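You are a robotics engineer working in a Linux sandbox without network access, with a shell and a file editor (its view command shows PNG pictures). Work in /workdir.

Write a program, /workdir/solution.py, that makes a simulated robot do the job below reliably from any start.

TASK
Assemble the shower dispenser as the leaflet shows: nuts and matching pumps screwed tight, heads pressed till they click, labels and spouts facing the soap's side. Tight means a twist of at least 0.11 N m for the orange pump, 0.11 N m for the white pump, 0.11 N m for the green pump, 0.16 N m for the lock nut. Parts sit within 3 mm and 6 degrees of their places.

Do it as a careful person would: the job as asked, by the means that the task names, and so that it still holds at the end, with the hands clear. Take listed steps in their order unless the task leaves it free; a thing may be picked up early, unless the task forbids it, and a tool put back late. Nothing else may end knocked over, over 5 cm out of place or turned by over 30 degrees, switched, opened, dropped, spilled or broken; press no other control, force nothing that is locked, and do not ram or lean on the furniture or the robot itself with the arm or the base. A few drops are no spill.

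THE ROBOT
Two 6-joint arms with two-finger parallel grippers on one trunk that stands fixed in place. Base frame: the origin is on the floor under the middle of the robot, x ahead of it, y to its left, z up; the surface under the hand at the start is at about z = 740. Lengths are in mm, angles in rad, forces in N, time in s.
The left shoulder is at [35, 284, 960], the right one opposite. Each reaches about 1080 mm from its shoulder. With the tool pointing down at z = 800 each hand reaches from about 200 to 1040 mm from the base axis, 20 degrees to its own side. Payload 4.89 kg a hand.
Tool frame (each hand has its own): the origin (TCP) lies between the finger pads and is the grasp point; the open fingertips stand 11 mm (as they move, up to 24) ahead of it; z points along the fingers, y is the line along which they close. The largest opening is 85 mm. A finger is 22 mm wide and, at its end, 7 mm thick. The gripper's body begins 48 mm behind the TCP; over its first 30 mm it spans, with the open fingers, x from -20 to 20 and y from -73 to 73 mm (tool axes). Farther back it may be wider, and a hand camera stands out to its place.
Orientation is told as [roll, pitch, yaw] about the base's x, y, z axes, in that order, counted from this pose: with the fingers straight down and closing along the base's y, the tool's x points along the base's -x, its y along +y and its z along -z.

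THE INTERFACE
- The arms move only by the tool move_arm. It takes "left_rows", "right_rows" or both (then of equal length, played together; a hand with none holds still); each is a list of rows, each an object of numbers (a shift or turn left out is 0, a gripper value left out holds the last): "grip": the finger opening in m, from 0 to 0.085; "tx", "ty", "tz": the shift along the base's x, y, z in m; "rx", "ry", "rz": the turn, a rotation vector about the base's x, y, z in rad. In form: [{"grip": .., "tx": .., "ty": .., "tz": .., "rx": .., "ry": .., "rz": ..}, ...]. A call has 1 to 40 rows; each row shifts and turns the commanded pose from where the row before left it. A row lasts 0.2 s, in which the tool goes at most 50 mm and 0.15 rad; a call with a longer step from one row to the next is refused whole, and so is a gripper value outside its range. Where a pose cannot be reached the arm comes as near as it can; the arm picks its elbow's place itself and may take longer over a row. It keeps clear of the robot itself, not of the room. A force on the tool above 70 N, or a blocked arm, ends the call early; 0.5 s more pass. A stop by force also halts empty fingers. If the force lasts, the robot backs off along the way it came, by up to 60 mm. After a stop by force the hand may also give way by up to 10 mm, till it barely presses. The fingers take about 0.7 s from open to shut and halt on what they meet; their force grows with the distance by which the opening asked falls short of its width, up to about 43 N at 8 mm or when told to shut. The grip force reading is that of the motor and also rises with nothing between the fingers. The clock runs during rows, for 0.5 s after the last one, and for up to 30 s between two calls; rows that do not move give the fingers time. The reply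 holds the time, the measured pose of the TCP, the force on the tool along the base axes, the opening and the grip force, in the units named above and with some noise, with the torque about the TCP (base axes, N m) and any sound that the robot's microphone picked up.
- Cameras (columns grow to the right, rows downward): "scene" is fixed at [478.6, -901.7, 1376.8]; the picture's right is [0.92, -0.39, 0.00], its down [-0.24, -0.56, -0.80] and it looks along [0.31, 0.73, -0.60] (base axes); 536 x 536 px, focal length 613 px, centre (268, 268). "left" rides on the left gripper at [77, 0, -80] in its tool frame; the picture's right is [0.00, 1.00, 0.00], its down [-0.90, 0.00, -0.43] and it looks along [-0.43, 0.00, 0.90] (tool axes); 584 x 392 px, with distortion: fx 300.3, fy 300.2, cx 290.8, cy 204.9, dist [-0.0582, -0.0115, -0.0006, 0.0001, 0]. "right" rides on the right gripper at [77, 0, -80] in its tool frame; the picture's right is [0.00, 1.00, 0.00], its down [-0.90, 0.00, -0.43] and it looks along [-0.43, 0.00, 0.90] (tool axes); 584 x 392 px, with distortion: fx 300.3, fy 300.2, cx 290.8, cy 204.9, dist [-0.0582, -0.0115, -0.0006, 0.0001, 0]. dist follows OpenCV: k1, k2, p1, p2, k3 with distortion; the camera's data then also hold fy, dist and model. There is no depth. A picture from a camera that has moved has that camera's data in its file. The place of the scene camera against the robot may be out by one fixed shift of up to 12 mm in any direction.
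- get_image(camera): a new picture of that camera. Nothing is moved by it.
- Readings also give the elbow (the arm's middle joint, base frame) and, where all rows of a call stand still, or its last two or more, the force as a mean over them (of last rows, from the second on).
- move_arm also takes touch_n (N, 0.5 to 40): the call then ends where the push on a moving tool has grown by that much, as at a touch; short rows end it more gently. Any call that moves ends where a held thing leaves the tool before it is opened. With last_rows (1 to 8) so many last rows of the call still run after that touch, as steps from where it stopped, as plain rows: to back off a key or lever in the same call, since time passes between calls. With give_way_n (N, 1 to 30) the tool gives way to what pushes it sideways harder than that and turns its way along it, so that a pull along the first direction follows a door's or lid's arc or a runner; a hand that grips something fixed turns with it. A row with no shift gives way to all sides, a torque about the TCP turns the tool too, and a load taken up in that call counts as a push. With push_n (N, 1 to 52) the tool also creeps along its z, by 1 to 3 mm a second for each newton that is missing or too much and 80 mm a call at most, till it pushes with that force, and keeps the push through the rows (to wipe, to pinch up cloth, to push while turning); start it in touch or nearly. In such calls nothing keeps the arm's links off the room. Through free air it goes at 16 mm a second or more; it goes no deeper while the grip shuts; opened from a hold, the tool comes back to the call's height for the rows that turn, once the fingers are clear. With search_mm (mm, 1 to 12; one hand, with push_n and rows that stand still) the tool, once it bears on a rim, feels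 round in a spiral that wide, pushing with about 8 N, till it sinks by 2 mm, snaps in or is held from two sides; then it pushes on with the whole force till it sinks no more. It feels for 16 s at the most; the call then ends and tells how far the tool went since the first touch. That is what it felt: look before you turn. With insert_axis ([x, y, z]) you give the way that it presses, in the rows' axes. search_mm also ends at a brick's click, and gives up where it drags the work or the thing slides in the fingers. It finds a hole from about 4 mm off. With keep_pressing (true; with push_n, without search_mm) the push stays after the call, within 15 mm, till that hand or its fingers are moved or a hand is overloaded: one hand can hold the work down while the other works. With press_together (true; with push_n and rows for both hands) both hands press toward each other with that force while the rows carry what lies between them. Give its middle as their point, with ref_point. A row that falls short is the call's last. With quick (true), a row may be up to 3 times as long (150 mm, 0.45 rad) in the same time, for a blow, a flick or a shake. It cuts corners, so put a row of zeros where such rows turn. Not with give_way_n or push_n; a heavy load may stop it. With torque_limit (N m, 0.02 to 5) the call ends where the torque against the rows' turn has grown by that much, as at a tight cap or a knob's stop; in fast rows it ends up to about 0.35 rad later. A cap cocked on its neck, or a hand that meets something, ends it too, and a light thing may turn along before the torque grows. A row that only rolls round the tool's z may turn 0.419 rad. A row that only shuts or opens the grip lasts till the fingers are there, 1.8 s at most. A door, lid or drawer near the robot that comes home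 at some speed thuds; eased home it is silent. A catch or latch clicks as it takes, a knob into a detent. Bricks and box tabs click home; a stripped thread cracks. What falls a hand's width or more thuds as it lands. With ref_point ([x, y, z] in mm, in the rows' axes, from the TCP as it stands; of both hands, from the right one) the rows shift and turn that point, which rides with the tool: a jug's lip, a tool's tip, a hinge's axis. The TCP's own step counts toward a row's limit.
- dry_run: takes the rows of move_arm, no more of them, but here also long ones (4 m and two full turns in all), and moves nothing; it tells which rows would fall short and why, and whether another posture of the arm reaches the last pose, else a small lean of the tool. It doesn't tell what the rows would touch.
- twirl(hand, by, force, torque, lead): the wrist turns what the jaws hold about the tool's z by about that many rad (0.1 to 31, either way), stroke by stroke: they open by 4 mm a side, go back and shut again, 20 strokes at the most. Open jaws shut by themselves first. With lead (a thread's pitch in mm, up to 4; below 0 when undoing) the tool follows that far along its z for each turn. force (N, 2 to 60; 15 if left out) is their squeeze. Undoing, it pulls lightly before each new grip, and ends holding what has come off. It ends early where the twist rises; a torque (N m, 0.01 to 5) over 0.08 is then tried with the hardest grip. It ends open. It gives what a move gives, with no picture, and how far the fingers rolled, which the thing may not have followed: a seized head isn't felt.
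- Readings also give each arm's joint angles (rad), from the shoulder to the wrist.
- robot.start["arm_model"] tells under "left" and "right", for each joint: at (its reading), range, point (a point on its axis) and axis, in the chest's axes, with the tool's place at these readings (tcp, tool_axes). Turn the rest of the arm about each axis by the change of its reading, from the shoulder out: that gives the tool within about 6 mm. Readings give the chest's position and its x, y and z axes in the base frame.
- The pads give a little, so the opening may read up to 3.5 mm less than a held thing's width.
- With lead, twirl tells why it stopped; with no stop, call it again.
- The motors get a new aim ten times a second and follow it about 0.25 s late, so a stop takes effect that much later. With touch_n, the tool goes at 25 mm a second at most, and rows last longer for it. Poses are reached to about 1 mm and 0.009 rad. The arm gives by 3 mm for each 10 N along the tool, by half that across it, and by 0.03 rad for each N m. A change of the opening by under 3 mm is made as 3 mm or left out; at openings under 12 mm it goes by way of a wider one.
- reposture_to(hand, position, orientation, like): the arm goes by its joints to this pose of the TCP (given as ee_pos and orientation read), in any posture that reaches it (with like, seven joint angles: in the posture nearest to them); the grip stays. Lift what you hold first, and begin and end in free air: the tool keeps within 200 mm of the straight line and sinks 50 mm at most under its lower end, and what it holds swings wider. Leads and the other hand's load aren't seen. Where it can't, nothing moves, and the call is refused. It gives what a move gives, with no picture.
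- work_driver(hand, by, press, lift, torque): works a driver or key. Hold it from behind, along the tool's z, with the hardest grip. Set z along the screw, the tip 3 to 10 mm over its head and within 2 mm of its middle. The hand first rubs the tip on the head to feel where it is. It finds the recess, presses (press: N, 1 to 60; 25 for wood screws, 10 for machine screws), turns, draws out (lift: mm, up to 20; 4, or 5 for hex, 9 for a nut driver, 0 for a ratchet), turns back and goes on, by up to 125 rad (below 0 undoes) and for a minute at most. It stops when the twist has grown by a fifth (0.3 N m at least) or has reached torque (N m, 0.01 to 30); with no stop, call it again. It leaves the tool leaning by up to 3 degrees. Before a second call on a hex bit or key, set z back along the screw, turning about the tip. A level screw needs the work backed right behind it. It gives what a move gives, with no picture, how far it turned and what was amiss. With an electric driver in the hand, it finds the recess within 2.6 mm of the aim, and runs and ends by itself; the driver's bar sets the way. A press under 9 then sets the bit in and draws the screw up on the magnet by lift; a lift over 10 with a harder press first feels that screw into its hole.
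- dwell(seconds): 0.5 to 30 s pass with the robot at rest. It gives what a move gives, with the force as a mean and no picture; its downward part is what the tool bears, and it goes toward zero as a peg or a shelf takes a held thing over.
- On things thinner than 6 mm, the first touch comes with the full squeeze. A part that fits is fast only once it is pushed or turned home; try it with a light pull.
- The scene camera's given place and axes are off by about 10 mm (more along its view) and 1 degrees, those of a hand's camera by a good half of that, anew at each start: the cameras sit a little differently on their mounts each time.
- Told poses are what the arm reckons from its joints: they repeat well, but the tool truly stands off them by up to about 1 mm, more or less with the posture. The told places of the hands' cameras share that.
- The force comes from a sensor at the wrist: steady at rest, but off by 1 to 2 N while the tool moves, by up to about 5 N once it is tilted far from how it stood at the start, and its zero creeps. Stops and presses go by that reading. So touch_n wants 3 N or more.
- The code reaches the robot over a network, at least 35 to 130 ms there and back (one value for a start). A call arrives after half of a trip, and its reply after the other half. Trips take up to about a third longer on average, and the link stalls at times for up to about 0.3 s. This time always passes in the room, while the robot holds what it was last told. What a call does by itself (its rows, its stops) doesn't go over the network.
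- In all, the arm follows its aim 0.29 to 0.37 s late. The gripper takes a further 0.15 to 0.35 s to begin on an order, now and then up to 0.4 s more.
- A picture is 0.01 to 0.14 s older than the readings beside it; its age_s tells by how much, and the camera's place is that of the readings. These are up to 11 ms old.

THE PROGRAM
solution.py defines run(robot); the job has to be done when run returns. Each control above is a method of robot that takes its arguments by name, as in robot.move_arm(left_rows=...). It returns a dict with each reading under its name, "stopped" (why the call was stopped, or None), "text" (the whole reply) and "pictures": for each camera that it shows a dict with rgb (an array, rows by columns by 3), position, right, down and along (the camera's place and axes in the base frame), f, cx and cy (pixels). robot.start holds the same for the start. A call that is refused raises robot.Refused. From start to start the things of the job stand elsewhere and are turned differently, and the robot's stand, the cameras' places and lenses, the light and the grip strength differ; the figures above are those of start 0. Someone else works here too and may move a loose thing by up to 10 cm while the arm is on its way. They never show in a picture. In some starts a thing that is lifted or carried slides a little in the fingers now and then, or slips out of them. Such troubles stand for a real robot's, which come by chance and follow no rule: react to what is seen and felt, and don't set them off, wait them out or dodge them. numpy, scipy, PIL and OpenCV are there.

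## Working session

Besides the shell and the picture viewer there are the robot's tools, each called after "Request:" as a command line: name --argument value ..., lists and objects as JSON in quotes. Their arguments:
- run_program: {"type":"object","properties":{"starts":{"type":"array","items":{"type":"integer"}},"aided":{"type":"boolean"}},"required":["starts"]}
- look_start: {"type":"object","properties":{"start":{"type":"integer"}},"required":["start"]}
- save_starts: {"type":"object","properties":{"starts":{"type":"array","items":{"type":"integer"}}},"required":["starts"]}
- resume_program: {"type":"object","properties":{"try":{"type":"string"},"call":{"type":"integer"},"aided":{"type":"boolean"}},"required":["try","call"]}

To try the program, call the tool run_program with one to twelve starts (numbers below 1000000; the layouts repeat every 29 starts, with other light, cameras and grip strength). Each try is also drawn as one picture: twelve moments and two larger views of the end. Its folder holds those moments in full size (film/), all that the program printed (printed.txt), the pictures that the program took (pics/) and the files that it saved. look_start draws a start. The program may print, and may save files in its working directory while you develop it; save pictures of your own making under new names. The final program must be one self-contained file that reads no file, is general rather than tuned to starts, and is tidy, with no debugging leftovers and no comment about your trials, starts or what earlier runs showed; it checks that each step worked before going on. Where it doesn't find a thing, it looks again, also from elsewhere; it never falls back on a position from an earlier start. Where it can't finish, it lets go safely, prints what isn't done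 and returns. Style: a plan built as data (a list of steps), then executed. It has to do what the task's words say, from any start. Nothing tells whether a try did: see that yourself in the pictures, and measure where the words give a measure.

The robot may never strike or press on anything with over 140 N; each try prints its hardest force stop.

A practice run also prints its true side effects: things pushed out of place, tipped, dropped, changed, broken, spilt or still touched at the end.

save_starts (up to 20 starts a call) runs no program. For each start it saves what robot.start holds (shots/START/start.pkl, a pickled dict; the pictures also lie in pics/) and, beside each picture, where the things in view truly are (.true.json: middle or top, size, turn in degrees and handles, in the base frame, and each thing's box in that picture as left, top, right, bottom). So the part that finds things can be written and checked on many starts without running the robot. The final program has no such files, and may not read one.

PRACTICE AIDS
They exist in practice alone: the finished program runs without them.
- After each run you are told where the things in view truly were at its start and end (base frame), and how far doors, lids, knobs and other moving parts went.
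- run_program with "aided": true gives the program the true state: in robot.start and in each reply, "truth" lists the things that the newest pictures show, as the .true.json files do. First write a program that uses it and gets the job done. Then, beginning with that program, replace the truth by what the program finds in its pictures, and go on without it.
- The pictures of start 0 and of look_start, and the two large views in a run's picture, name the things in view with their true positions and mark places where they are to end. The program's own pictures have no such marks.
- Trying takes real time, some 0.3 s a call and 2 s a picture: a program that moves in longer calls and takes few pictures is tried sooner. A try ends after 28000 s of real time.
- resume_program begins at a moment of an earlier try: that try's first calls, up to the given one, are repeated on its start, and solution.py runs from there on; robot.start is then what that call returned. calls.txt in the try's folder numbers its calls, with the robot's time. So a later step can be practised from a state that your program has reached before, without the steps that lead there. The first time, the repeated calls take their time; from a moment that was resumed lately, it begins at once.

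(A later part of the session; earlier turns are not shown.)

```bash
cd /workdir; cat src/g_world.py
```

```text
# ---------------------------------------------------------------- the things of the job

@dataclass(eq=False)
class Grasp:
    pose: np.ndarray  # of the tool in the thing's frame
    width: float
    cost: float
    seats: bool  # it is firm and exact enough for seating the thing

    @property
    def wide(self):
        return min(self.width + 14, OPEN)

    @property
    def loose(self):
        return min(self.width + 8, OPEN)


def grasps(height, width, yaws, depths, tilts=range(-45, 46, 15), sides=(0,), frame=shift(), cost=0.0):
    """Ways to close on a thing at this height, the fingertips reaching past it by one of the depths.

    Those that cost 1 or more only serve to shift the thing on the table.
    """
    return [Grasp(frame @ shift(z=height) @ turn(z=np.radians(yaw)) @ shift(x=side) @ turn(y=np.radians(tilt)) @ DOWN
                  @ shift(z=depth - fingertip(width)), width, cost + 0.05 * rank + 0.01 * abs(side), cost < 1)
            for yaw in yaws for tilt in tilts for side in sides for rank, depth in enumerate(depths)]


def low_grasps(low, width, yaws, depth, tilts, **more):
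    """Grasps in which the fingertips' lowest corners stand at this height, whatever the tilt."""
    return [grasp for tilt, angle in zip(tilts, np.radians(tilts))
            for grasp in grasps(low + 11 * abs(np.sin(angle)) + depth * np.cos(angle), width, yaws, (depth,), (tilt,), **more)]


def overturned(shape):
    """The pose in which the shape lies on its top."""
    return shift(z=shape.high[2]) @ turn(y=np.pi)


@dataclass(eq=False)
class Kind:
    name: str
    shape: Shape
    grasps: list = ()
    rests: tuple = (shift(),)  # how it lies on the table, and how else after a fall
    turns: int = 1  # how many turns about z leave it alike
    labelled: bool = False  # only a label tells its four sides apart
    clear: float = 0.7  # the share of its edges that shows in most light
    swivel: float = 0.005  # how far it may turn about the tool's axis between the fingers
    shimmer: float = 1.0  # how far its edges may seem to move while it is held fast
    entry: float = 0.0  # from how far above its seat it is lowered
    drop: float = 0.0  # how far above its seat it may be let go
    lean: float = 1.4  # how far the tool may lean when it sets it there
    perch: float = 0.0  # how far above its seat it stands till it is screwed or pressed home
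    rock: float = 0.01  # how far it may tip on its seat
    mate: Shape = None  # what it goes onto, in the seat's frame

    def fit(self, pose, views, reach, others):
        """The pose up to about `reach` from this one that fits the views best, and how well. What stands, stays level."""
        shape = self.shape
        if any(abs(pose[2] - (shift(z=TABLE) @ rest)[2]).max() < 1e-4 and rest[2, 2] == 1 for rest in self.rests):
            return fit_edges(shape, pose, views, (reach, reach, 0, 0, 0, reach / shape.radii[2]), others)
        turns = reach / shape.radii * (1, 1, self.turns < 6)
        return fit_edges(shape, pose, views, (*[0.9 * reach] * 3, *turns), others, pose @ shift(*shape.middle))

    def righted(self, pose):
        """A like pose that suits the grasps: top up unless the thing can lie on its top, and a round thing not rolled."""
        if pose[2, 2] < -0.5 < self.rests[-1][2, 2]:
            pose = pose @ self.shape.flip
        if self.turns < 6:
            return pose
        x, y, z = pose[:3, 2]
        return shift(*pose[:3, 3]) @ turn(z=np.arctan2(y, x)) @ turn(y=np.arctan2(np.hypot(x, y), z))


COLOURS = ("orange", "white", "green")
LYING = turn(y=np.pi / 2)
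QUARTERS, AROUND = range(0, 360, 90), range(0, 360, 30)
FINE_TILTS, STEEP_TILTS = range(-40, 41, 8), range(-60, 61, 15)
ACROSS = [side * tilt for tilt in range(45, 136, 15) for side in (1, -1)]
PUMP_GRASPS = (grasps(0, 2 * COLLAR, (0, 180), (10, 7), range(-150, 151, 15))
               + grasps(0, 2 * COLLAR, (-15, 15, 165, 195), (6,), ACROSS, cost=1)
               + grasps(11, 17.8, (90, 270), (3,), range(-16, 17, 8), frame=inverse(LYING), cost=3)
               + grasps(-23, 10, (0, 180), (7,), ACROSS, cost=1.5))
BOTTLE_GRASPS = (grasps(90, 47.4, QUARTERS, (14, 9))
                 + [grasp for height in (25, 50, 75) for grasp in grasps(height, 47.4, QUARTERS, (5, -12), ACROSS, cost=1)]
                 + grasps(113, 22, range(0, 360, 45), (7,), range(-120, 121, 15), cost=3))
BAR_GRASPS = (grasps(2.5, 39.6, (0, 180), (4, 1), range(-30, 31, 10))
              + grasps(2.5, 39.6, (0, 180), (4, 1), (-10, 0, 10), (-125, -100, -70, -35, 35, 70, 100, 125), cost=1))
NUT_GRASPS = (grasps(7, 23.5, range(0, 360, 20), (4.5, 3, 1.5), range(-30, 31, 15))
              + grasps(10, 23.5, (0, 180), (0,), (-45, 45), cost=1) + grasps(7, 23.5, (0, 180), (5,), ACROSS, cost=2)
              + low_grasps(2.5, 23.5, AROUND, 7, (-45, 45), cost=1)
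              + low_grasps(2.5, 23.5, AROUND, 7, STEEP_TILTS, frame=overturned(NUT), cost=1))
HEAD_GRASPS = (grasps(15, 23.8, [side * yaw for yaw in range(62, 119, 14) for side in (1, -1)], (8,))
               + low_grasps(12.5, 23.8, (90, 270), 4, (-30, 0, 30), cost=1)
               + low_grasps(11.8, 16.5, AROUND, 7, STEEP_TILTS, frame=overturned(HEAD), cost=1)
               + grasps(-2, 16.5, range(0, 360, 15), (5,), (-90, 90), cost=1))
SOAP_GRASPS = (low_grasps(7.5, 60.8, (90, 270), 0, FINE_TILTS, sides=(0, -6, 6))
               + low_grasps(12.3, 60.8, (90, 270), 0, FINE_TILTS, sides=(0, -6, 6), cost=0.9)  # above the dish's rim
               + grasps(15, 39.2, (0, 180), (7,), (-15, 0, 15), cost=0.2) + grasps(15, 39.2, (0, 180), (2,), cost=0.95)
               + grasps(15, 60.8, (90, 270), (4,), cost=1) + grasps(15, 39.2, (0, 180), (4,), cost=1))
KINDS = {kind.name: kind for kind in (
    Kind("rack", RACK),
    Kind("holder", HOLDER, turns=2, clear=0.58),
    Kind("bar rest", BAR_REST, turns=2),
    *(Kind(colour + " bottle", bottle_shape(colour), BOTTLE_GRASPS, (shift(), shift(z=23.6) @ LYING),
           labelled=True, entry=75) for colour in COLOURS),
    Kind("bar", BAR, BAR_GRASPS, (shift(z=11.5), shift()), turns=2, entry=42, drop=2.5),
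    Kind("nut", NUT, NUT_GRASPS, (shift(), shift(z=11.7) @ LYING, overturned(NUT)),
         turns=6, clear=0.8, entry=25, lean=0.02, perch=6, mate=STUD),
    *(Kind(colour + " pump", pump_shape(colour), PUMP_GRASPS, (shift(z=COLLAR) @ LYING,),
           turns=24, entry=72, perch=15.5, mate=NECK) for colour in COLOURS),
    Kind("head", HEAD, HEAD_GRASPS, (shift(), overturned(HEAD)),
         swivel=0.08, entry=20, lean=0.02, perch=5.9, rock=0.06, mate=STEM),
    Kind("dish", DISH, grasps(13, 74.2, (90, 270), (4.5, 3), FINE_TILTS, (0, -8, 8)) + grasps(11, 53.6, (0, 180), (5,)),
         turns=2, clear=0.62, shimmer=3.0, entry=25, drop=1.5),
    Kind("soap", SOAP, SOAP_GRASPS, turns=2, entry=24, drop=6))}
INVENTORY = ("rack", "bar", "orange bottle", "green bottle", "white bottle", "dish", "soap", "holder",
             "head", "head", "head", "orange pump", "green pump", "nut", "nut", "white pump")
TALLEST, STANDS = 190.0, 275.0  # the heights of the finished dispenser and of the stands behind it
COUNTER = np.array([-390.0, -60.0, 205.0])  # the corner of a counter, from the stands, the side table and the table top


@dataclass(eq=False)
class Thing:
    kind: Kind
    pose: np.ndarray = None  # None while it is in a hand or lost
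    seat: np.ndarray = None  # its pose in the rack's frame, once it is mounted
    last: np.ndarray = None  # its pose when it was lost

    @property
    def middle(self):
        return carry(self.pose, self.kind.shape.middle)

    @property
    def top(self):
        return np.r_[self.middle[:2], carry(self.pose, self.kind.shape.points)[:, 2].max()]


@dataclass(eq=False)
class World:
    """What is known to lie on the table."""
    things: list
    table: list = ()  # points (x, y) that are known to be on the table
    wall: tuple = ((0.0,), (2000.0,))  # for some y, the x at which the stands at the back begin
    side: float = -np.inf  # the y at which the side table begins

    @property
    def rack(self):
        return self.named("rack")[0]

    def wall_at(self, y):
        return np.interp(y, *self.wall)

    def inset(self, spots):
        """How far these points (x, y) lie within what is known to be table."""
        borders = ConvexHull(self.table).equations
        return -(spots @ borders[:, :2].T + borders[:, 2]).max(-1)

    def named(self, name):
        return [thing for thing in self.things if thing.kind.name == name]

    def placed(self, *skip):
        return [thing for thing in self.things if thing.pose is not None and thing not in skip]

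    def loose(self):
        """The parts that lie on the table."""
        return [thing for thing in self.placed() if thing.kind.grasps and thing.seat is None]

    def bodies(self, *skip):
        return [(thing.kind.shape, thing.pose) for thing in self.placed(*skip)]

    def changed(self, without=(), more=()):
        """A world like this one in which to try something out."""
        return replace(self, things=[thing for thing in self.things if thing not in without] + list(more))

    def place(self, thing, pose):
        """Notes where the thing is. What is mounted goes with the rack."""
        thing.pose = pose
        for part in self.things if thing is self.rack else ():
            if part.seat is not None:
                part.pose = None if pose is None else pose @ part.seat

    def lose(self, thing):
        thing.last, thing.seat = thing.pose, None
        self.place(thing, None)

    def mount(self, thing, seat):
        thing.pose, thing.seat = self.rack.pose @ seat, seat

    def at(self, name, seat):
        """The thing of this name that is mounted at this seat or stands over it, or None."""
        return next((thing for thing in self.named(name)
                     if thing.seat is not None and abs(thing.seat - seat)[:2, 3].max() < 10), None)

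    def gaps(self, spheres, *skip):
        """For each set of spheres, the least distance from the things, the stands and the counter."""
        height = spheres[..., 2] - spheres[..., 3] - TABLE
        recess = np.clip(0.15 * (spheres[..., 2] - TABLE), 0, 35)
        gaps = np.maximum(self.wall_at(spheres[..., 1]) + recess - spheres[..., 0] - spheres[..., 3], height - STANDS + 18)
        corner = COUNTER + (min(self.wall[1]), self.side, TABLE)
        gaps = np.minimum(gaps, (spheres[..., :3] - corner).max(-1) - spheres[..., 3])
        low = height < TALLEST + FAR
        near = spheres[low]
        gaps[low] = np.min([gaps[low]] + [shape.gaps(pose, near) for shape, pose in self.bodies(*skip)], 0)
        return gaps.min(-1).clip(max=FAR)


def heights(spheres):
    """For each set of spheres, the least distance from the table."""
    return (spheres[..., 2] - spheres[..., 3]).min(-1) - TABLE
```

```bash
cd /workdir; cat src/g_z_find.py src/h_hand.py
```

```text
# ---------------------------------------------------------------- finding things

CELL = 2.5
WORK_AREA = ((540, 1220), (-800, 560))
HUES = {"orange", "green", "pink", "teal"}  # colours that nothing in the background has
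FALL = 220.0  # how far to the side a falling thing gets


def ramp(values, low, high):
    return np.clip((values - low) / (high - low), 0, 1)


def plane(area, height=0.0, cell=CELL):
    x, y = np.meshgrid(*(np.arange(low, high + cell / 2, cell) for low, high in area), indexing="ij")
    return np.stack([x, y, np.full_like(x, TABLE + height)], -1)


def table_colour(views):
    """The table's colour as it would show if no channel were overexposed."""
    points = plane(((700, 950), (-500, 300)), cell=5)
    pixels = 1 + np.vstack([view.smooth[at][view.free[at]] for view in views for at in [view.index(view.project(points))]])
    wooden = pixels[pixels[:, 0] > 1.25 * pixels[:, 2]]
    sound = wooden[wooden[:, 0] <= max(250, np.percentile(wooden[:, 0], 10))]
    return np.median(sound / sound[:, 1:2], 0) * np.median(wooden[:, 1])


def tints(pixels, wood):
    """How well these pixels match each named colour, judged against the colour of the table."""
    light = np.log((pixels + 8) / (wood + 8))
    red, blue = light[..., 0] - light[..., 1] + 0.19, light[..., 2] - light[..., 1] - 0.27
    level, pale = light.mean(-1), ramp(blue, -0.19, -0.1)
    tinted = pale * ramp(-pixels.min(-1), -245, -232)
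    pink, teal = tinted * ramp(red + 0.7 * blue, 0.04, 0.1), tinted * ramp(-red, 0.05, 0.13)
    grey, dark = pale * (1 - pink) * (1 - teal), ramp(-light.max(-1), 0.8, 1.2)
    return {"orange": ramp(red, 0.29, 0.41), "green": (1 - pale) * ramp(-red, 0.05, 0.17), "pink": pink, "teal": teal,
            "steel": grey, "white": grey * ramp(level, -0.5, -0.15),
            "black": np.maximum(dark, pale * ramp(-level, 0.2, 0.55))}


def creases(view):
    """Where the brightness changes sharply."""
    light = np.log(view.smooth.mean(2) + 20)
    return ramp(np.hypot(*np.gradient(light)), 0.01, 0.06)


def nearest(views, shape, pose, bodies):
    """The few views that show a thing at this pose largest."""
    middle, points = carry(pose, shape.middle), carry(pose, shape.points[::len(shape.points) // 23 + 1])
    views = [view for view in views if in_sight(view, points, bodies).mean() > 0.45]
    return sorted(views, key=lambda view: np.linalg.norm(view.eye - middle))[:4]


class Finder:
    """Finds things on the table in a set of views. What is known already is masked out."""

    def __init__(self, views, world):
        self.views, self.world = views, world
        self.seats = []  # the name and pose of each part that is still to be seated
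        self.maps = [{name: (255 * values).astype(np.uint8)
                      for name, values in {**tints(view.smooth, view.wood), "creased": creases(view)}.items()}
                     for view in views]
        self.unexplained = [view.free.copy() for view in views]
        for thing in world.placed():
            self.mask(thing)

    def mask(self, thing):
        for view, unexplained in zip(self.views, self.unexplained):
            unexplained &= ~view.cover([solid for solid in thing.kind.shape.solids if not solid.blends], thing.pose)

    def votes(self, height, colours):
        """For each cell of a level plane, the share of the views in which it has each of these colours."""
        points = plane(WORK_AREA, height).astype(np.float32)
        total, count = np.zeros((len(colours), *points.shape[:2]), np.float32), 0.02
        for view, maps, unexplained in zip(self.views, self.maps, self.unexplained):
            at = view.index(view.project(points, view.pose.astype(np.float32)))
            weight = unexplained[at] * (300 / np.linalg.norm(points - view.eye, axis=-1)) ** 3
            total += [weight * np.max([maps[name][at] for name in colour.split()], 0) / 255 for colour in colours]
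            count = count + weight
        return dict(zip(colours, (total / count).astype(np.float32)))

    def guesses(self, kind, rest, number):
        """The poses at which the colours best match a thing that lies so, and how well."""
        solids = [solid for solid in kind.shape.solids if solid.colour]
        parts = set()
        for solid in solids:
            heights = carry(rest, solid.points)[:, 2]
            levels = (heights.min() + 5, heights.max() - 4) if np.ptp(heights) > 40 else (heights.mean(),)
            parts |= {(3 * round(level / 3), solid.colour) for level in levels}
        votes = {height: self.votes(height, [c for h, c in parts if h == height]) for height in dict(parts)}
        radius = CELL * (np.linalg.norm(carry(rest, kind.shape.points)[:, :2], axis=1).max() // CELL + 5)
        span = 2 * np.pi / (1 if abs(rest[2, 2]) < 0.9 else 4 if kind.labelled else kind.turns)
        yaws = np.linspace(0, span, int(span * radius / 8) + 1, endpoint=False)
        scores = 1
        for height, colour in parts:
            layers = []
            for yaw in yaws:
                local = carry(inverse(shift(z=TABLE) @ turn(z=yaw) @ rest), plane([(-radius, radius)] * 2, height))
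                gaps = np.array([solid.gap(local) for solid in solids])
                gap = gaps[[solid.colour == colour for solid in solids]].min(0)
                inside, around = gap < 1, (gaps.min(0) > 3) & (gap < 11)
                kernel = inside / max(inside.sum(), 1) - around / max(around.sum(), 1)
                layers.append(cv2.filter2D(votes[height][colour], -1, kernel.astype(np.float32)))
            scores = scores * (np.array(layers).clip(0) + 0.01) ** (1 / len(parts))
        points = plane(WORK_AREA)
        scores *= (points[..., 0] < self.world.wall_at(points[..., 1]) - 18) & (points[..., 1] > self.world.side)
        found = []
        for _ in range(number):
            turned, *cell = np.unravel_index(scores.argmax(), scores.shape)
            place = points[tuple(cell)]
            found.append((scores.max(), shift(*place) @ turn(z=yaws[turned]) @ rest))
            alike = abs((yaws - yaws[turned] + span / 2) % span - span / 2) < 0.4 + 4 / radius
            scores[alike[:, None, None] & (np.linalg.norm(points - place, axis=-1) < 15)] = 0
        return found

    def evidence(self, colours, points):
        """For each point and view, from -100 to 100: how much the pixel there speaks for a thing of these colours."""
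        top = plane(WORK_AREA, cell=4)
        top = top[(top[..., 0] < self.world.wall_at(top[..., 1]) - 10) & (top[..., 1] > self.world.side)]
        layers = []
        for view, maps, unexplained in zip(self.views, self.maps, self.unexplained):
            bare = np.zeros(view.free.shape, np.uint8)
            bare[view.index(view.project(top))] = 1
            bare = unexplained & (cv2.morphologyEx(bare, cv2.MORPH_CLOSE, np.ones((9, 9), np.uint8)) > 0)
            alike, telling = (np.max([maps[colour] for colour in some], 0) / 255 for some in (colours, colours & HUES or colours))
            worth = np.where(bare, 2 * alike - 1, view.free * (telling - 0.3) * (1 if colours & HUES else 0.1))
            worth = (100 * view.free * cv2.GaussianBlur(worth, (0, 0), 1.5)).astype(np.int8)
            layers.append(worth[view.index(view.project(points, view.pose.astype(np.float32)))])
        return np.stack(layers, -1)

    def tumbles(self, shape, near):
        """Poses of any kind round this point in which a thing best covers the pixels of its colours."""
        random, cell = np.random.default_rng(0), 3.0
        area = [(middle - FALL, middle + FALL) for middle in near[:2]]
        points = np.stack([plane(area, height, cell) for height in np.arange(-3, 160, cell)], 2).astype(np.float32)
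        evidence = self.evidence(shape.colours, points)
        behind = points[..., 0] > self.world.wall_at(points[..., 1]) - 10  # the stands are pale, and not solid
        evidence[behind] -= 15
        evidence[self.world.gaps(np.pad(points[..., None, :], [(0, 0)] * 4 + [(0, 1)])) < np.where(behind, -50, -3)] = -100
        evidence[:, :, 0] = -100
        skin, normals = shape.skin(200, random)
        eyes = np.array([view.eye for view in self.views])

        def cover(places, turns):
            turns = turns.transpose(0, 2, 1)
            cells = ((skin @ turns + places[:, None] - points[0, 0, 0]) / cell).round().astype(int)
            facing = abs(normals @ turns @ unit(eyes - places[:, None]).transpose(0, 2, 1))
            return (evidence[tuple(cells.clip(0, np.array(behind.shape) - 1).T)].swapaxes(0, 1) * facing).mean((1, 2)) / 50

        odds = evidence.mean(-1).clip(0.01).ravel() ** 3
        places = points.reshape(-1, 3)[random.choice(len(odds), 2000, p=odds / odds.sum())]
        turns = Rotation.random(len(places), random).as_matrix()
        scores = cover(places, turns)
        places, turns, scores = (values[np.argsort(-scores)[:200]] for values in (places, turns, scores))
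        for size in np.geomspace(30, 1, 250):
            steps = size * random.normal(size=(len(places), 6)) * (random.random((len(places), 6)) < 0.4)
            tried = (places + np.einsum("nij,nj->ni", turns, steps[:, :3]),
                     turns @ Rotation.from_rotvec(steps[:, 3:] / shape.radii).as_matrix())
            new = cover(*tried)
            better = new > scores
            places[better], turns[better], scores[better] = tried[0][better], tried[1][better], new[better]
        found = []
        for number in np.argsort(-scores):
            pose = shift(*places[number]) @ turn(*Rotation.from_matrix(turns[number]).as_rotvec()) @ shift(*-shape.middle)
            if all(shape.gaps(other, carry_spheres(pose, shape.spheres)[0]).max() > 8 for other in found):
                found.append(pose)
        return found[:14]

    def fit(self, kind, pose, reach):
        """The best pose near this one, and the share of edges that were found: none if it lies in something else."""
        bodies = self.world.bodies()
        pose, share = kind.fit(pose, nearest(self.views, kind.shape, pose, bodies), reach, bodies)
        points = carry_spheres(pose, kind.shape.spheres)[0]
        buried = sum(shape.gaps(other, points) < -1 for shape, other in bodies) > 0
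        seated = any(name == kind.name and distance(pose, seat) < 20 for name, seat in self.seats)
        return pose, share * (seated or np.mean(buried) < 0.15 and heights(points) > -3.5)

    def match(self, kind, rests):
        """The best pose for a thing of this kind that rests on the table, and the share of its edges that were found."""
        guesses = sorted((guess for rest in rests for guess in self.guesses(kind, rest, 6)), key=lambda g: -g[0])
        best, result = 0.0, (None, 0.0)
        for score, pose in guesses:
            if score > max(0.1, 0.6 * guesses[0][0]) and result[1] < 0.88:
                pose, share = self.fit(kind, pose, 5.0)
                note("  guess", kind.name, pose[:3, 3].round(), round(score, 2), round(share, 2))
                if share + score / 2 > best:
                    best, result = share + score / 2, (pose, share)
        return result

    def rematch(self, thing):
        """The same for a thing that was lost: it may be where it was, in a seat, or have fallen any way."""
        kind = thing.kind
        fits = [self.match(kind, kind.rests), self.fit(kind, thing.last, 2.0)]
        if kind.grasps and max(share for _, share in fits) < 0.88:
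            def refined(guess):
                return self.fit(kind, self.fit(kind, kind.righted(guess), 5.0)[0], 2.0)

            tumbles = self.tumbles(kind.shape, thing.last[:3, 3])
            guesses = [*(seat for name, seat in self.seats if name == kind.name), *tumbles,
                       *(levelled(pose, kind.shape.middle) for pose in tumbles)]
            best = sorted(map(refined, guesses), key=lambda fit: -fit[1])[:3]
            pose, share = max(best + [refined(pose @ kind.shape.flip) for pose, _ in best], key=lambda fit: fit[1])
            note("  tumble", kind.name, pose[:3, 3].round(), pose[:3, 2].round(2), round(share, 2), [round(s, 2) for _, s in fits])
            if share > kind.clear:
                fits.append((kind.righted(pose), share - 0.05))
        pose, share = max(fits, key=lambda fit: fit[1])
        if kind.grasps and kind.turns == 1 and 0 < share < 0.88:  # a spout that lies over something is easily missed
            fits += [self.fit(kind, pose @ turn(z=np.radians(yaw)), 2.0) for yaw in AROUND]
        return max(fits, key=lambda fit: fit[1])

    def find(self, things):
        """Gives these things the poses at which they show, the clearest first."""
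        for doubt in (0.0, 0.15):
            for thing in [thing for thing in things if thing.pose is None]:
                kind = thing.kind
                if thing.last is None:
                    pose, share = self.match(kind, kind.rests if doubt else kind.rests[:1])
                else:
                    pose, share = self.rematch(thing)
                if share > kind.clear or share > kind.clear - doubt and (thing.last is None or distance(pose, thing.last) < FALL):
                    for other in things if share > kind.clear else ():  # a part of this thing was taken for another
                        if other.pose is not None and kind.shape.gaps(pose, np.r_[other.middle, 0][None]) < -2:
                            other.pose = None
                    self.world.place(thing, pose)
                    self.mask(thing)

    def bounds(self):
        """Where the pale stands at the back begin, for each y, and where the pale side table begins."""
        grey = (self.votes(0, ["steel"])["steel"] > 0.4).astype(np.uint8)
        grey = cv2.morphologyEx(grey, cv2.MORPH_CLOSE, np.ones((3, 3), np.uint8))
        wide, deep = (cv2.morphologyEx(grey, cv2.MORPH_OPEN, np.ones(size, np.uint8)) > 0 for size in ((9, 61), (91, 9)))
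        x, y, _ = np.moveaxis(plane(WORK_AREA), -1, 0)
        rack = self.world.rack.pose[:3, 3]
        side = y[deep & (x < rack[0]) & (y < rack[1] - 200)].max(initial=-np.inf)
        front = np.where(wide & (x > rack[0] + 90) & (y > side + 20), x, np.inf).min(0)
        stands = np.isfinite(front)
        front = np.interp(y[0], y[0, stands], front[stands]) if stands.any() else x[-1]
        return (y[0], ndimage.minimum_filter1d(front, 33)), side


def label_evidence(thing, views, bodies):
    """For each side of a bottle, how much darker its middle is than its upper rim; nan where no view shows it."""
    spots = np.array([(x, -24.3, z) for z in (92, 70, 60, 50, 40, 30) for x in (-13, -10, 10, 13)])
    evidence = np.full(4, np.nan)
    for side in range(4):
        pose = thing.pose @ turn(z=side * np.pi / 2)
        points, differences = carry(pose, spots), []
        for view in views:
            seen = in_sight(view, points, bodies)
            if unit(view.eye - points[0]) @ -pose[:3, 1] > 0.25 and seen[:4].sum() > 1 and seen[4:].sum() > 7:
                light = np.log(view.smooth[view.index(view.project(points))].max(1) + 15)
                differences.append(np.median(light[:4][seen[:4]]) - np.median(light[4:][seen[4:]]))
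        if differences:
            evidence[side] = np.median(differences)
    return evidence


# ---------------------------------------------------------------- the hands

CAMERA = np.array([77.0, 0.0, -80.0])  # in the tool frame


def gripper_spheres(opening):
    """Spheres (x, y, z, radius) in the tool frame that cover fingers, knuckles, body and camera."""
    inner, tip = opening / 2, fingertip(opening)
    half = [(x * (0.85 if z < 5 else 1), inner + 3.5, tip - z, 3.6)
            for x in (-7.5, -2.5, 2.5, 7.5) for z in (3.6, 8.5, 15, 22, 29, 36)]
    half += [(0, inner + 7, tip - 14, 7), (0, inner + 8, tip - 24, 8), (0, inner + 10, tip - 34, 10),
             (0, inner + 14, tip - 46, 17), (0, 45 + inner / 4, -64, 23), (0, 26, -68, 23), (0, 44, -90, 25)]
    middle = [(0, 0, -69, 22), (0, 0, -105, 44), (0, 0, -135, 44), (-42, 0, -104, 27), (-42, 0, -128, 27),
              (85, 0, -92, 30), (58, 0, -112, 20)]
    return np.array(half + [(x, -y, z, r) for x, y, z, r in half] + middle)


class Link:
    """The robot, with the newest value of each of its readings."""

    def __init__(self, robot):
        self.robot, self.readings = robot, dict(robot.start)

    def call(self, control, **arguments):
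        try:
            reply = getattr(self.robot, control)(**arguments)
        except self.robot.Refused as refusal:
            raise Failed(f"{control} was refused: {refusal}") from refusal
        self.readings.update(reply)
        return reply


class Load:
    """A thing in the fingers."""

    def __init__(self, thing, grasp, hold, view):
        self.thing, self.grasp = thing, grasp
        self.origin = thing.pose if thing.seat is None else None  # where it lay on the table
        self.hold = self.first_hold = hold  # its pose in the tool frame
        self.first_seen = self.seen(view, hold)[0]
        self.slid = False

    def spheres(self, tools):
        return carry_spheres(np.asarray(tools) @ self.hold, self.thing.kind.shape.spheres)

    def seen(self, view, guess):
        """The pose in the tool frame at which the thing shows, and how well."""
        kind, frame = self.thing.kind, view.tool @ shift(z=fingertip(view.opening) - 6)
        pose, share = fit_edges(kind.shape, view.tool @ guess, [view], (2, 0.3, 2, 0.005, 0.05, kind.swivel), (), frame)
        return inverse(view.tool) @ pose, share

    def follow(self, view):
        """Notes a slide in the fingers, by comparing the thing with how it showed at first."""
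        guess = view.tool @ self.hold @ inverse(self.first_hold) @ self.first_seen
        fits = {sag: self.seen(view, inverse(view.tool) @ shift(z=-sag) @ guess) for sag in range(0, 25, 6)}
        seen, share = fits[max(fits, key=lambda sag: fits[sag][1] - 0.15 * bool(sag))]
        apart = edges_apart(view, self.thing.kind.shape, view.tool @ self.first_seen, view.tool @ seen)
        self.slid = apart > self.thing.kind.shimmer or share < 0.45
        note("  seen", self.thing.kind.name, (seen - self.first_seen)[:3, 3].round(2), rotation_between(self.first_seen, seen).round(3), round(share, 2), "apart", round(apart, 2), "SLID" * bool(self.slid))
        self.hold = seen @ inverse(self.first_seen) @ self.first_hold if self.slid else self.first_hold


class Hand:
    def __init__(self, link, name):
        self.link, self.name = link, name
        self.side = 1 if name == "left" else -1
        self.arm = Kinematics(link.readings["arm_model"][name], np.array(link.readings["chest position"]))
        self.mount = np.eye(4)  # the error of the camera's told place on the hand
        self.aim = self.pose  # the commanded pose, from which rows count
        self.load = None
        self.snags = []  # poses at which the arm met something

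    @property
    def pose(self):
        pose = shift(*self.link.readings[self.name + "_ee_pos"])
        angles = self.link.readings[self.name + "_orientation"]
        pose[:3, :3] = Rotation.from_euler("xyz", angles).as_matrix() @ DOWN[:3, :3]
        return pose

    @property
    def opening(self):
        return float(np.clip(self.link.readings[self.name + "_gripper_width"], 0, 86))

    @property
    def force(self):
        return np.array(self.link.readings[self.name + "_wrist_force"])

    def spheres(self, poses, opening):
        """Spheres that cover hand and arm at each of these poses, and which poses are within reach."""
        poses = np.asarray(poses).reshape(-1, 4, 4)
        joints, fine = self.arm.joints(poses)
        centres, radii = self.arm.bulk(joints)
        arm = np.concatenate([centres, np.broadcast_to(radii[:, None] + 8, (*centres.shape[:2], 1))], 2)
        return np.concatenate([carry_spheres(poses, gripper_spheres(opening)), arm], 1), fine

    def rows(self, rows, **options):
        """Plays these rows and returns the last reply, which tells if they were stopped."""
        for first in range(0, len(rows), 40):
            reply = self.link.call("move_arm", **{self.name + "_rows": rows[first:first + 40]}, **options)
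            if reply["stopped"]:
                break
        astray = distance(self.aim, self.pose) > 3 or np.linalg.norm(rotation_between(self.aim, self.pose)) > 0.03
        if reply["stopped"] or astray:
            self.aim = self.pose
        load = self.load
        if load and ("left the tool" in str(reply["stopped"]) or self.opening < load.grasp.width - 7):
            load.thing.last, self.load = self.pose @ load.hold, None
            raise Failed(f"the {load.thing.kind.name} slipped out of the fingers")
        return reply

    def follow(self, poses, grip=None, rest=2, **options):
        """Goes through these poses, a row each, and stays for `rest` rows."""
        rows = []
        for pose in poses:
            step = np.r_[(pose - self.aim)[:3, 3] / 1000, rotation_between(self.aim, pose)]
            rows.append(dict(zip(("tx", "ty", "tz", "rx", "ry", "rz"), step.tolist())))
            self.aim = pose
        rows += [{"tz": 0.0}] * rest
        if grip is not None:
            rows[0] = {**rows[0], "grip": grip / 1000}
        return self.rows(rows, **options)

    def move(self, poses, grip=None, rest=2):
        """Goes through these poses in free air."""
        reply = self.follow(poses, grip, rest)
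        if reply["stopped"]:
            self.snags.append(self.pose)
            raise Failed(reply["stopped"])
        self.aim = between(self.aim, self.pose, 0.3)

    def feel(self, goal, force, step=5.0):
        """Goes straight toward the goal till something pushes back with that force. Tells if something did."""
        start = self.aim
        reply = self.follow(line(start, goal, step), rest=0, touch_n=force)
        if reply["stopped"] and "row's line" in reply["stopped"]:
            way = (goal - start)[:3, 3]
            self.aim = between(start, goal, (self.pose - start)[:3, 3] @ way / (way @ way))
        note("feel", reply["stopped"] and reply["stopped"][:60], (self.pose - goal)[:3, 3].round(2), self.force)
        return bool(reply["stopped"])

    def search(self, force, width):
        """Feels round for an opening below the held thing and presses it in."""
        reply = self.rows([{"tz": 0.0}] * 3, push_n=force, search_mm=width, insert_axis=[0, 0, -1])
        note("search", [v for k, v in reply.items() if "first touch" in k], (reply["stopped"] or "")[30:70], self.force)
        self.aim = self.pose

    def twirl(self, by, torque, lead):
        """Screws what is between the fingers down. Returns why that stopped early, or None."""
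        reply = self.link.call("twirl", hand=self.name, by=by, force=15, torque=torque, lead=lead)
        self.aim = self.pose
        return reply["stopped"]

    def roll(self, angle, torque):
        """Rolls the tool till it meets this torque."""
        self.follow(line(self.aim, self.aim @ turn(z=angle), angle=0.02), torque_limit=torque)

    def grip(self, opening):
        return self.rows([{"grip": min(opening, OPEN) / 1000}])

    def click(self, forces):
        """Pushes harder and harder, unless the fingers slide. Tells if something snapped in."""
        start = self.pose
        for force in forces:
            heard = str(self.rows([{"tz": 0.0}] * 4, push_n=force).get("heard"))
            note("push", force, self.pose[:3, 3], round(distance(start, self.pose), 1), self.force, heard)
            self.aim = self.pose
            if "snap" in heard or distance(start, self.pose) > 7:
                break
        return "snap" in heard

    def look(self):
        """A new view. A thing in the fingers is measured in it and then masked out."""
        picture = self.link.call("get_image", camera=self.name)["pictures"][self.name]
        view = View(picture, self.pose, self.opening, self.mount)
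        if self.load:
            self.load.follow(view)
            view.free &= ~view.cover(self.load.thing.kind.shape.solids, view.tool @ self.load.hold)
        return view
```

```bash
cd /workdir; cat src/i_plan.py
```

```text
# ---------------------------------------------------------------- choosing paths and grasps

STANDOFF = 65.0  # from how far the fingers go straight at a thing
RISE = 25.0  # how far a thing is lifted straight up
ROOM = 18.0  # how far a travelling hand keeps from everything
SNAG = 20.0  # the added cost of a grasp like one with which the hand has met something


def clearance(world, hand, opening, poses):
    """The room round arm, hand and load at each of these poses; none where that is out of reach."""
    spheres, fine = hand.spheres(poses, hand.opening)
    if hand.load or opening:
        more = hand.load.spheres(poses) if hand.load else carry_spheres(poses, gripper_spheres(opening))
        spheres = np.concatenate([spheres, more], 1)
    return np.where(fine, np.minimum(world.gaps(spheres), heights(spheres)), -np.inf)


def route(world, hand, goal, opening, room):
    """A clear path to the goal: out, up, across and down. None if there is none, or too little room there."""
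    start, arm, load = hand.aim, hand.arm, hand.load
    gaps = partial(clearance, world, hand, opening)

    def hooks(poses):
        """Whether a point of the load would pass through a thin wall."""
        close = [start] + [step for pair in zip([start] + poses, poses) for step in line(*pair, 2.5)]
        each = world.gaps(load.spheres(close)[..., None, :])
        return (each < each[0].clip(max=0) - 1).any()

    def climb(pose, level):
        return [arm.within_reach(step) for step in line(pose, shift(z=max(level - pose[2, 3], 0)) @ pose, 15)]

    ends = gaps([arm.within_reach(start), goal])
    if ends[1] < room:
        return None
    if len(line(start, goal, 10)) == 1:
        return [goal]
    least_up, least_down = np.minimum(ends - 1, 3)
    sideways = [turn(z=angle)[:3, 0] * far for far in (50, 25, 75) for angle in np.radians(range(0, 360, 30))]
    for aside in [np.zeros(3), -50 * start[:3, 2], *sideways, -120 * start[:3, 2]]:
        out = line(start, shift(*aside) @ start, 10) if aside.any() else [arm.within_reach(start)]
        for rise in (0, 30, 60, 90, 120, 160, 200, 260):
            level = min(start[2, 3], goal[2, 3]) + rise
            up, down = out + climb(out[-1], level), [goal] + climb(goal, level)
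            if gaps(up).min() <= least_up or load and hooks(up):
                break
            across = arm.sweep(up[-1], down[-1])
            if gaps(up[-1:] + across).min() > ROOM and gaps(down).min() > least_down:
                path = up + up[-1:] + across + down[::-1]
                return lowered(world, hand, path) if load else path
    return None


def descent(tolls, start, end):
    """The cheapest chain of neighbouring cells (station, lane, level) between these two; none if there is none."""
    steps = np.array(list(itertools.product((-1, 0, 1), repeat=3)))
    swerves = abs(steps) @ (0.0, 30.0, 5.0)
    costs, before = np.full(tolls.shape, np.inf), None
    while not np.array_equal(costs, before):
        before, costs = costs, tolls + ndimage.grey_erosion(costs, structure=-swerves.reshape(3, 3, 3))
        costs[end] = 0
    cells = [start] if np.isfinite(costs[start]) else []
    while cells and cells[-1] != end:
        around = (cells[-1] + steps).clip(0, np.array(tolls.shape) - 1)
        cells.append(tuple(around[(costs[tuple(around.T)] + swerves).argmin()]))
    return cells


def lowered(world, hand, path):
    """This path laid anew so that the load goes low and over bare table, where a fall does least harm."""
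    load, lanes, rung = hand.load, np.arange(-240, 241, 30), 20.0
    first, last = np.flatnonzero(clearance(world, hand, None, path) > ROOM)[[0, -1]]
    poses = np.array([path[first]] + hand.arm.sweep(path[first], path[last]))
    above = heights(load.spheres(poses))
    rungs = np.arange(0, heights(load.spheres(path)).max() + rung, rung)
    levels = np.linspace(*above[[0, -1]] % rung, len(poses))[:, None, None] + rungs
    grid = np.tile(poses[:, None, None], (1, len(lanes), len(rungs), 1, 1))
    grid[..., :3, 3] += lanes[:, None, None] * unit(np.cross(UP, (poses[-1] - poses[0])[:3, 3]))
    grid[..., 2, 3] += levels - above[:, None, None]
    fallen = load.spheres(grid[:, :, 0]).reshape(len(poses), len(lanes), 1, -1, 4)
    inset, under = world.inset(fallen[..., :2].mean(-2)), FAR - world.gaps(fallen).clip(0)
    tolls = 20 + levels + 2 * under + (40 - inset).clip(0)
    free = (inset > min(inset[[0, -1], len(lanes) // 2].min(), 0) - 30) & (levels > max(ROOM, above[[0, -1]].min() - rung))
    free[free] = clearance(world, hand, None, grid[free]) > ROOM
    ends = [(station, len(lanes) // 2, int(above[station] // rung)) for station in (0, len(poses) - 1)]
    way = [grid[cell] for cell in descent(np.where(free, tolls, np.inf), *ends)]
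    rows = way[:1] + [pose for pair in zip(way, way[1:]) for pose in line(*pair, 30, 0.14)]
    rows = [between(*pair, 0.5) for pair in zip(rows, rows[1:])]
    if not rows or clearance(world, hand, None, rows).min() < ROOM - 6:
        return path
    return path[:first + 1] + rows + path[last:]


def tool_pose(x, y, z, yaw=0.0, pitch=0.0):
    return shift(x, y, z) @ turn(z=yaw) @ turn(y=pitch) @ DOWN


def vantages(world, point, outward):
    """Poses of the tool from which its camera sees the point on a face that looks this way, the best first."""
    found = []
    for away, yaw, pitch in itertools.product((210, 290), np.radians(range(0, 360, 30)), (-0.3, 0, 0.3, 0.6)):
        camera = tool_pose(*point, yaw, pitch) @ shift(*-away * unit([-0.35, 0, 0.94]))
        facing = unit(camera[:3, 3] - point) @ outward
        if facing > 0.3 and unhidden(camera[:3, 3], np.array([point]), world.bodies())[0]:
            found.append((away / 500 + abs(facing - 0.65), camera @ shift(*-CAMERA)))
    return [pose for _, pose in sorted(found, key=lambda pair: pair[0])]


@dataclass(eq=False)
class Way:
    """Which hand takes a thing how, and to which pose."""
    hand: Hand
    grasp: Grasp
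    goal: np.ndarray


def possible(costs):
    return bool(np.isfinite(costs).any())


def cheapest(hands, thing, costs, poses):
    """The way that costs least, or None."""
    pose, hand, grasp = np.unravel_index(costs.argmin(), costs.shape)
    return Way(hands[hand], thing.kind.grasps[grasp], poses[pose]) if possible(costs) else None


def tilts_of(poses):
    return np.arccos(np.clip(-poses[..., 2, 2], -1, 1))


def alike(kind, pose):
    return np.array([pose @ turn(z=2 * np.pi * step / kind.turns) for step in range(kind.turns)])


def grasp_costs(world, hands, thing, poses, rise, least_room, most_tilt, wanted=True):
    """What it costs to hold the thing, by pose, hand and grasp; infinite where it can't be done.

    The hand needs room to come straight at the thing, to close or open, and to rise with it.
    """
    grasps = thing.kind.grasps
    tools = np.array(poses)[:, None] @ np.array([grasp.pose for grasp in grasps])
    widths = np.array([grasp.width for grasp in grasps])
    costs = np.full((len(poses), len(hands), len(grasps)), np.inf)
    wanted = np.broadcast_to(wanted, costs.shape)
    for (number, hand), sample in itertools.product(enumerate(hands), {g.width: g for g in grasps}.values()):
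        chosen = wanted[:, number] & (widths == sample.width) & (tilts_of(tools) < most_tilt)
        chosen &= abs(tools[..., 2, 1]) < 0.6
        room = np.full(chosen.shape, np.inf)
        stations = [(shift(z=up) @ tools, sample.width) for up in (0, rise, rise / 2)]
        stations += [(tools @ shift(z=-back), sample.wide) for back in np.linspace(0, STANDOFF, 4)]
        for station, opening in stations:
            if chosen.any():
                spheres, fine = hand.spheres(station[chosen], opening)
                fine &= heights(spheres) > 1.2
                gaps = np.full(len(fine), -1.0)
                gaps[fine] = world.gaps(spheres[fine], thing)
                room[chosen] = np.minimum(room[chosen], gaps)
                chosen &= room > least_room
        roll = hand.arm.joints(tools[chosen])[0][:, 5]
        costs[:, number][chosen] = tilts_of(tools[chosen]) ** 2 + 0.01 * roll ** 2 + 2 / (0.5 + room[chosen])
    for number, hand in enumerate(hands):
        for snag in hand.snags:
            apart = np.linalg.norm((tools - snag)[..., :3, 2:], axis=-2)
            costs[:, number] += SNAG * (apart < (0.15, 150)).all(-1)
    return costs + [grasp.cost for grasp in grasps]


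def taking_costs(world, hands, thing):
    """The costs of taking the thing from where it lies. Nothing may lie over it."""
    lifted = np.array([shift(z=up) @ thing.pose for up in np.linspace(0, RISE, 6)])
    gaps = world.gaps(carry_spheres(lifted, thing.kind.shape.spheres), thing)
    free = thing.seat is not None or gaps.min() > min(gaps[0] - 2.5, 3)
    return grasp_costs(world, hands, thing, [thing.pose], RISE, 0.3, 1.1, free)


def pinch(skin, tips):
    """The grasps, in the base frame, with the fingertips at this pose; none unless opposite points meet the pads."""
    x, y, z = carry(inverse(tips), skin).T
    inside, padded = (abs(x) < 11.5) & (z < 0), (abs(x) < 9) & (z < -1.2) & (z > -30)
    if not padded.any() or z[inside].min() < -50:
        return []
    low, high = y[inside].min(), y[inside].max()
    ends = [np.c_[x, z][padded & (abs(y - end) < 0.8)][:150] for end in (low, high)]
    width, skew = 2 * round((high - low) / 2), cdist(*ends).min(initial=np.inf) / (high - low + 1)
    if not 12 < width < 76 or skew > 0.4:
        return []
    tool = tips @ shift(y=(low + high) / 2, z=-fingertip(width))
    lever = np.linalg.norm(ends[0].mean(0) - (x.mean(), z.mean()))
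    return [Grasp(tool @ turn(z=roll), width, 8 * skew + 0.05 * (lever + width), False) for roll in (0, np.pi)]


def pinches(world, hands, thing):
    """The best ways to get hold of a thing that lies anyhow, if loose things are left out. They only serve to shift it."""
    shape, random = thing.kind.shape, np.random.default_rng(0)
    skin = carry(thing.pose, shape.middle + random.permutation(shape.skin(int(200 * shape.radii.max()), random)[0]))
    grasps = []
    for _ in range(12000):
        yaw, tilt, lean = random.uniform(-1, 1, 3) * (np.pi, 0.9, 0.35)
        spot = (thing.middle + random.choice(skin)) / 2
        tips = shift(*spot) @ turn(z=yaw) @ turn(y=tilt) @ turn(x=lean * random.integers(2)) @ DOWN @ shift(z=7)
        tips[2, 3] = max(tips[2, 3], TABLE + 1.7 + abs(tips[2, :2]) @ (11, 22))
        grasps += [replace(grasp, pose=inverse(thing.pose) @ grasp.pose) for grasp in pinch(skin, tips)]
    pinched = replace(thing, kind=replace(thing.kind, grasps=grasps))
    costs = taking_costs(world.changed(without=[thing, *world.loose()]), hands, pinched).min((0, 1)) if grasps else []
    return [grasps[number] for number in np.argsort(costs)[:300]]


def seating_costs(world, hands, thing, seat):
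    """The costs of setting the thing on each of the poses that are as good as this seat."""
    kind = thing.kind
    poses = shift(z=kind.perch + kind.drop) @ alike(kind, seat)
    return grasp_costs(world, hands, thing, poses, kind.entry, 0.3, kind.lean, [grasp.seats for grasp in kind.grasps])


def upright_way(world, hands, thing):
    """The best way to hold a mounted thing along its axis."""
    poses = alike(thing.kind, thing.pose)
    return cheapest(hands, thing, grasp_costs(world, hands, thing, poses, 0, 0.3, 0.02), poses)


def free_spots(world, hands, thing):
    """Places on the table with room round them, those first that both hands reach with ease."""
    axes = [np.arange(min(values), max(values), 20) for values in zip(*world.table)]
    spots = np.stack(np.meshgrid(*axes), -1).reshape(-1, 2)
    spots = spots[world.inset(spots) > 25]
    radius = thing.kind.shape.high[1] + 20
    room = world.gaps(np.array([[(x, y, TABLE + z, radius) for z in (10, 60)] for x, y in spots]), thing)
    reach = np.max([np.linalg.norm(spots - hand.arm.base[:2], axis=1) for hand in hands], 0)
    chosen = []
    for spot in spots[room > 0][np.argsort((reach - 4 * room)[room > 0])]:
        if all(np.linalg.norm(spot - other) > 35 for other in chosen):
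            chosen.append(spot)
    return chosen[:30]


def resting_poses(world, hands, thing, rest):
    """For each free place, the poses in which the thing can lie so there. The bar's first rest is on its stand."""
    kind, stands = thing.kind, world.named("bar rest")
    if kind.name == "bar" and rest is kind.rests[0]:
        places = [alike(kind, stand.pose @ rest) for stand in stands
                  if thing.pose is None or distance(thing.pose, stand.pose @ rest) > 10]
    else:
        turned = np.array([turn(z=np.radians(yaw)) @ rest @ turn(z=np.radians(roll))
                           for yaw in range(0, 360, 30) for roll in (QUARTERS if kind.labelled and rest[2, 3] else (0,))])
        places, stands = [shift(*spot, TABLE) @ turned for spot in free_spots(world, hands, thing)], []
    places = (poses[world.gaps(carry_spheres(poses, kind.shape.spheres), thing, *stands) > (4 if stands else 15)]
              for poses in places)
    return (poses for poses in places if len(poses))


def stopover(world, hands, thing, taking, onward=None, rests=()):
    """A way to a free place from which the thing can be taken on.

    `taking` and `onward` are the costs of each hand and grasp before and after the stopover.
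    What can't be stood up at once is laid down so that it can be stood up from there.
    """
    onward = np.zeros(taking.shape) if onward is None else onward
    for rest in (rests or thing.kind.rests) if possible(taking) else ():
        for poses in resting_poses(world, hands, thing, rest):
            halting = grasp_costs(world, hands, thing, poses, RISE, 4, 1.1, np.isfinite(taking) | np.isfinite(onward))
            way = cheapest(hands, thing, taking + halting + (halting + onward).min((1, 2), keepdims=True), poses)
            if way:
                return way
        onward = np.array([0 if tilts_of(grasp.pose) < 0.8 else np.inf for grasp in thing.kind.grasps])
    return None


def room_between(first, second):
    """How far two grippers keep from each other while one takes over what the other holds."""
    def swept(grasp, opening):
        backs = [grasp.pose @ shift(z=-back) for back in (0, 12, 30)]
        return np.vstack([*carry_spheres(grasp.pose, gripper_spheres(grasp.width)), *carry_spheres(backs, gripper_spheres(opening))])

    one, other = swept(first, first.loose), swept(second, second.wide)
    return (cdist(one[:, :3], other[:, :3]) - one[:, 3:] - other[:, 3]).min()


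def handover(world, hands, thing, taking):
    """A way to take the thing to a place in the air, and one for the other hand to take it there by its top; or None."""
    grasps = thing.kind.grasps
    places = np.array([shift(*spot, TABLE + up) @ turn(y=-pitch) for up in (180, 260, 340)
                       for spot in free_spots(world, hands, thing)[:4] for pitch in (0.3, 0.7, 1.1)]).reshape(-1, 4, 4)

    def swings(hand, grasp, poses):
        """How far the wrist swings at most to come at the thing in each pose; infinite where it has no room."""
        tools = (poses @ grasp.pose)[:, None] @ [shift(z=-back * STANDOFF) for back in range(3)]
        spheres, fine = hand.spheres(tools, grasp.wide)
        fine &= np.minimum(world.gaps(spheres), heights(spheres)) > 20
        return np.where(fine, abs(hand.arm.joints(tools)[0][:, 4]), np.inf).reshape(-1, 3).max(1)

    for index in np.argsort(taking, None)[:np.isfinite(taking).sum()]:
        giver, taker = hands[::-1] if index // len(grasps) else hands
        first = grasps[index % len(grasps)]
        tops = [grasp for grasp in grasps if tilts_of(grasp.pose) < 0.8 and first.pose[:3, 2] @ grasp.pose[:3, 2] > -0.75]
        tops.sort(key=lambda grasp: -first.pose[:3, 2] @ grasp.pose[:3, 2])
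        for second in itertools.islice((grasp for grasp in tops if room_between(first, grasp) > 4), 4):
            across, up = unit(giver.side * (second.pose - first.pose)[:3, 2]), -unit((first.pose + second.pose)[:3, 2])
            poses = places @ turn(*Rotation.from_matrix([np.cross(across, up), across, up]).as_rotvec())
            costs = np.maximum(swings(giver, first, poses), swings(taker, second, poses))
            if (costs < 1.1).any():
                return Way(giver, first, poses[costs.argmin()]), Way(taker, second, poses[costs.argmin()])
    return None


def fewest(things, enough):
    """The first smallest set of up to two of these things that is enough, or None."""
    sets = (group for size in range(3) for group in itertools.combinations(things, size))
    return next((list(group) for group in sets if enough(group)), None)


def hinderers(world, thing, point, costs):
    """The loose things round the point that have to go for the costs to be finite; None if that won't help."""
    near = sorted((other for other in world.loose() if other is not thing and np.linalg.norm(other.middle - point) < 200),
                  key=lambda other: np.linalg.norm(other.middle - point))
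    if not possible(costs(world.changed(without=near))):
        return None
    return fewest(near, lambda group: possible(costs(world.changed(without=group))))
```

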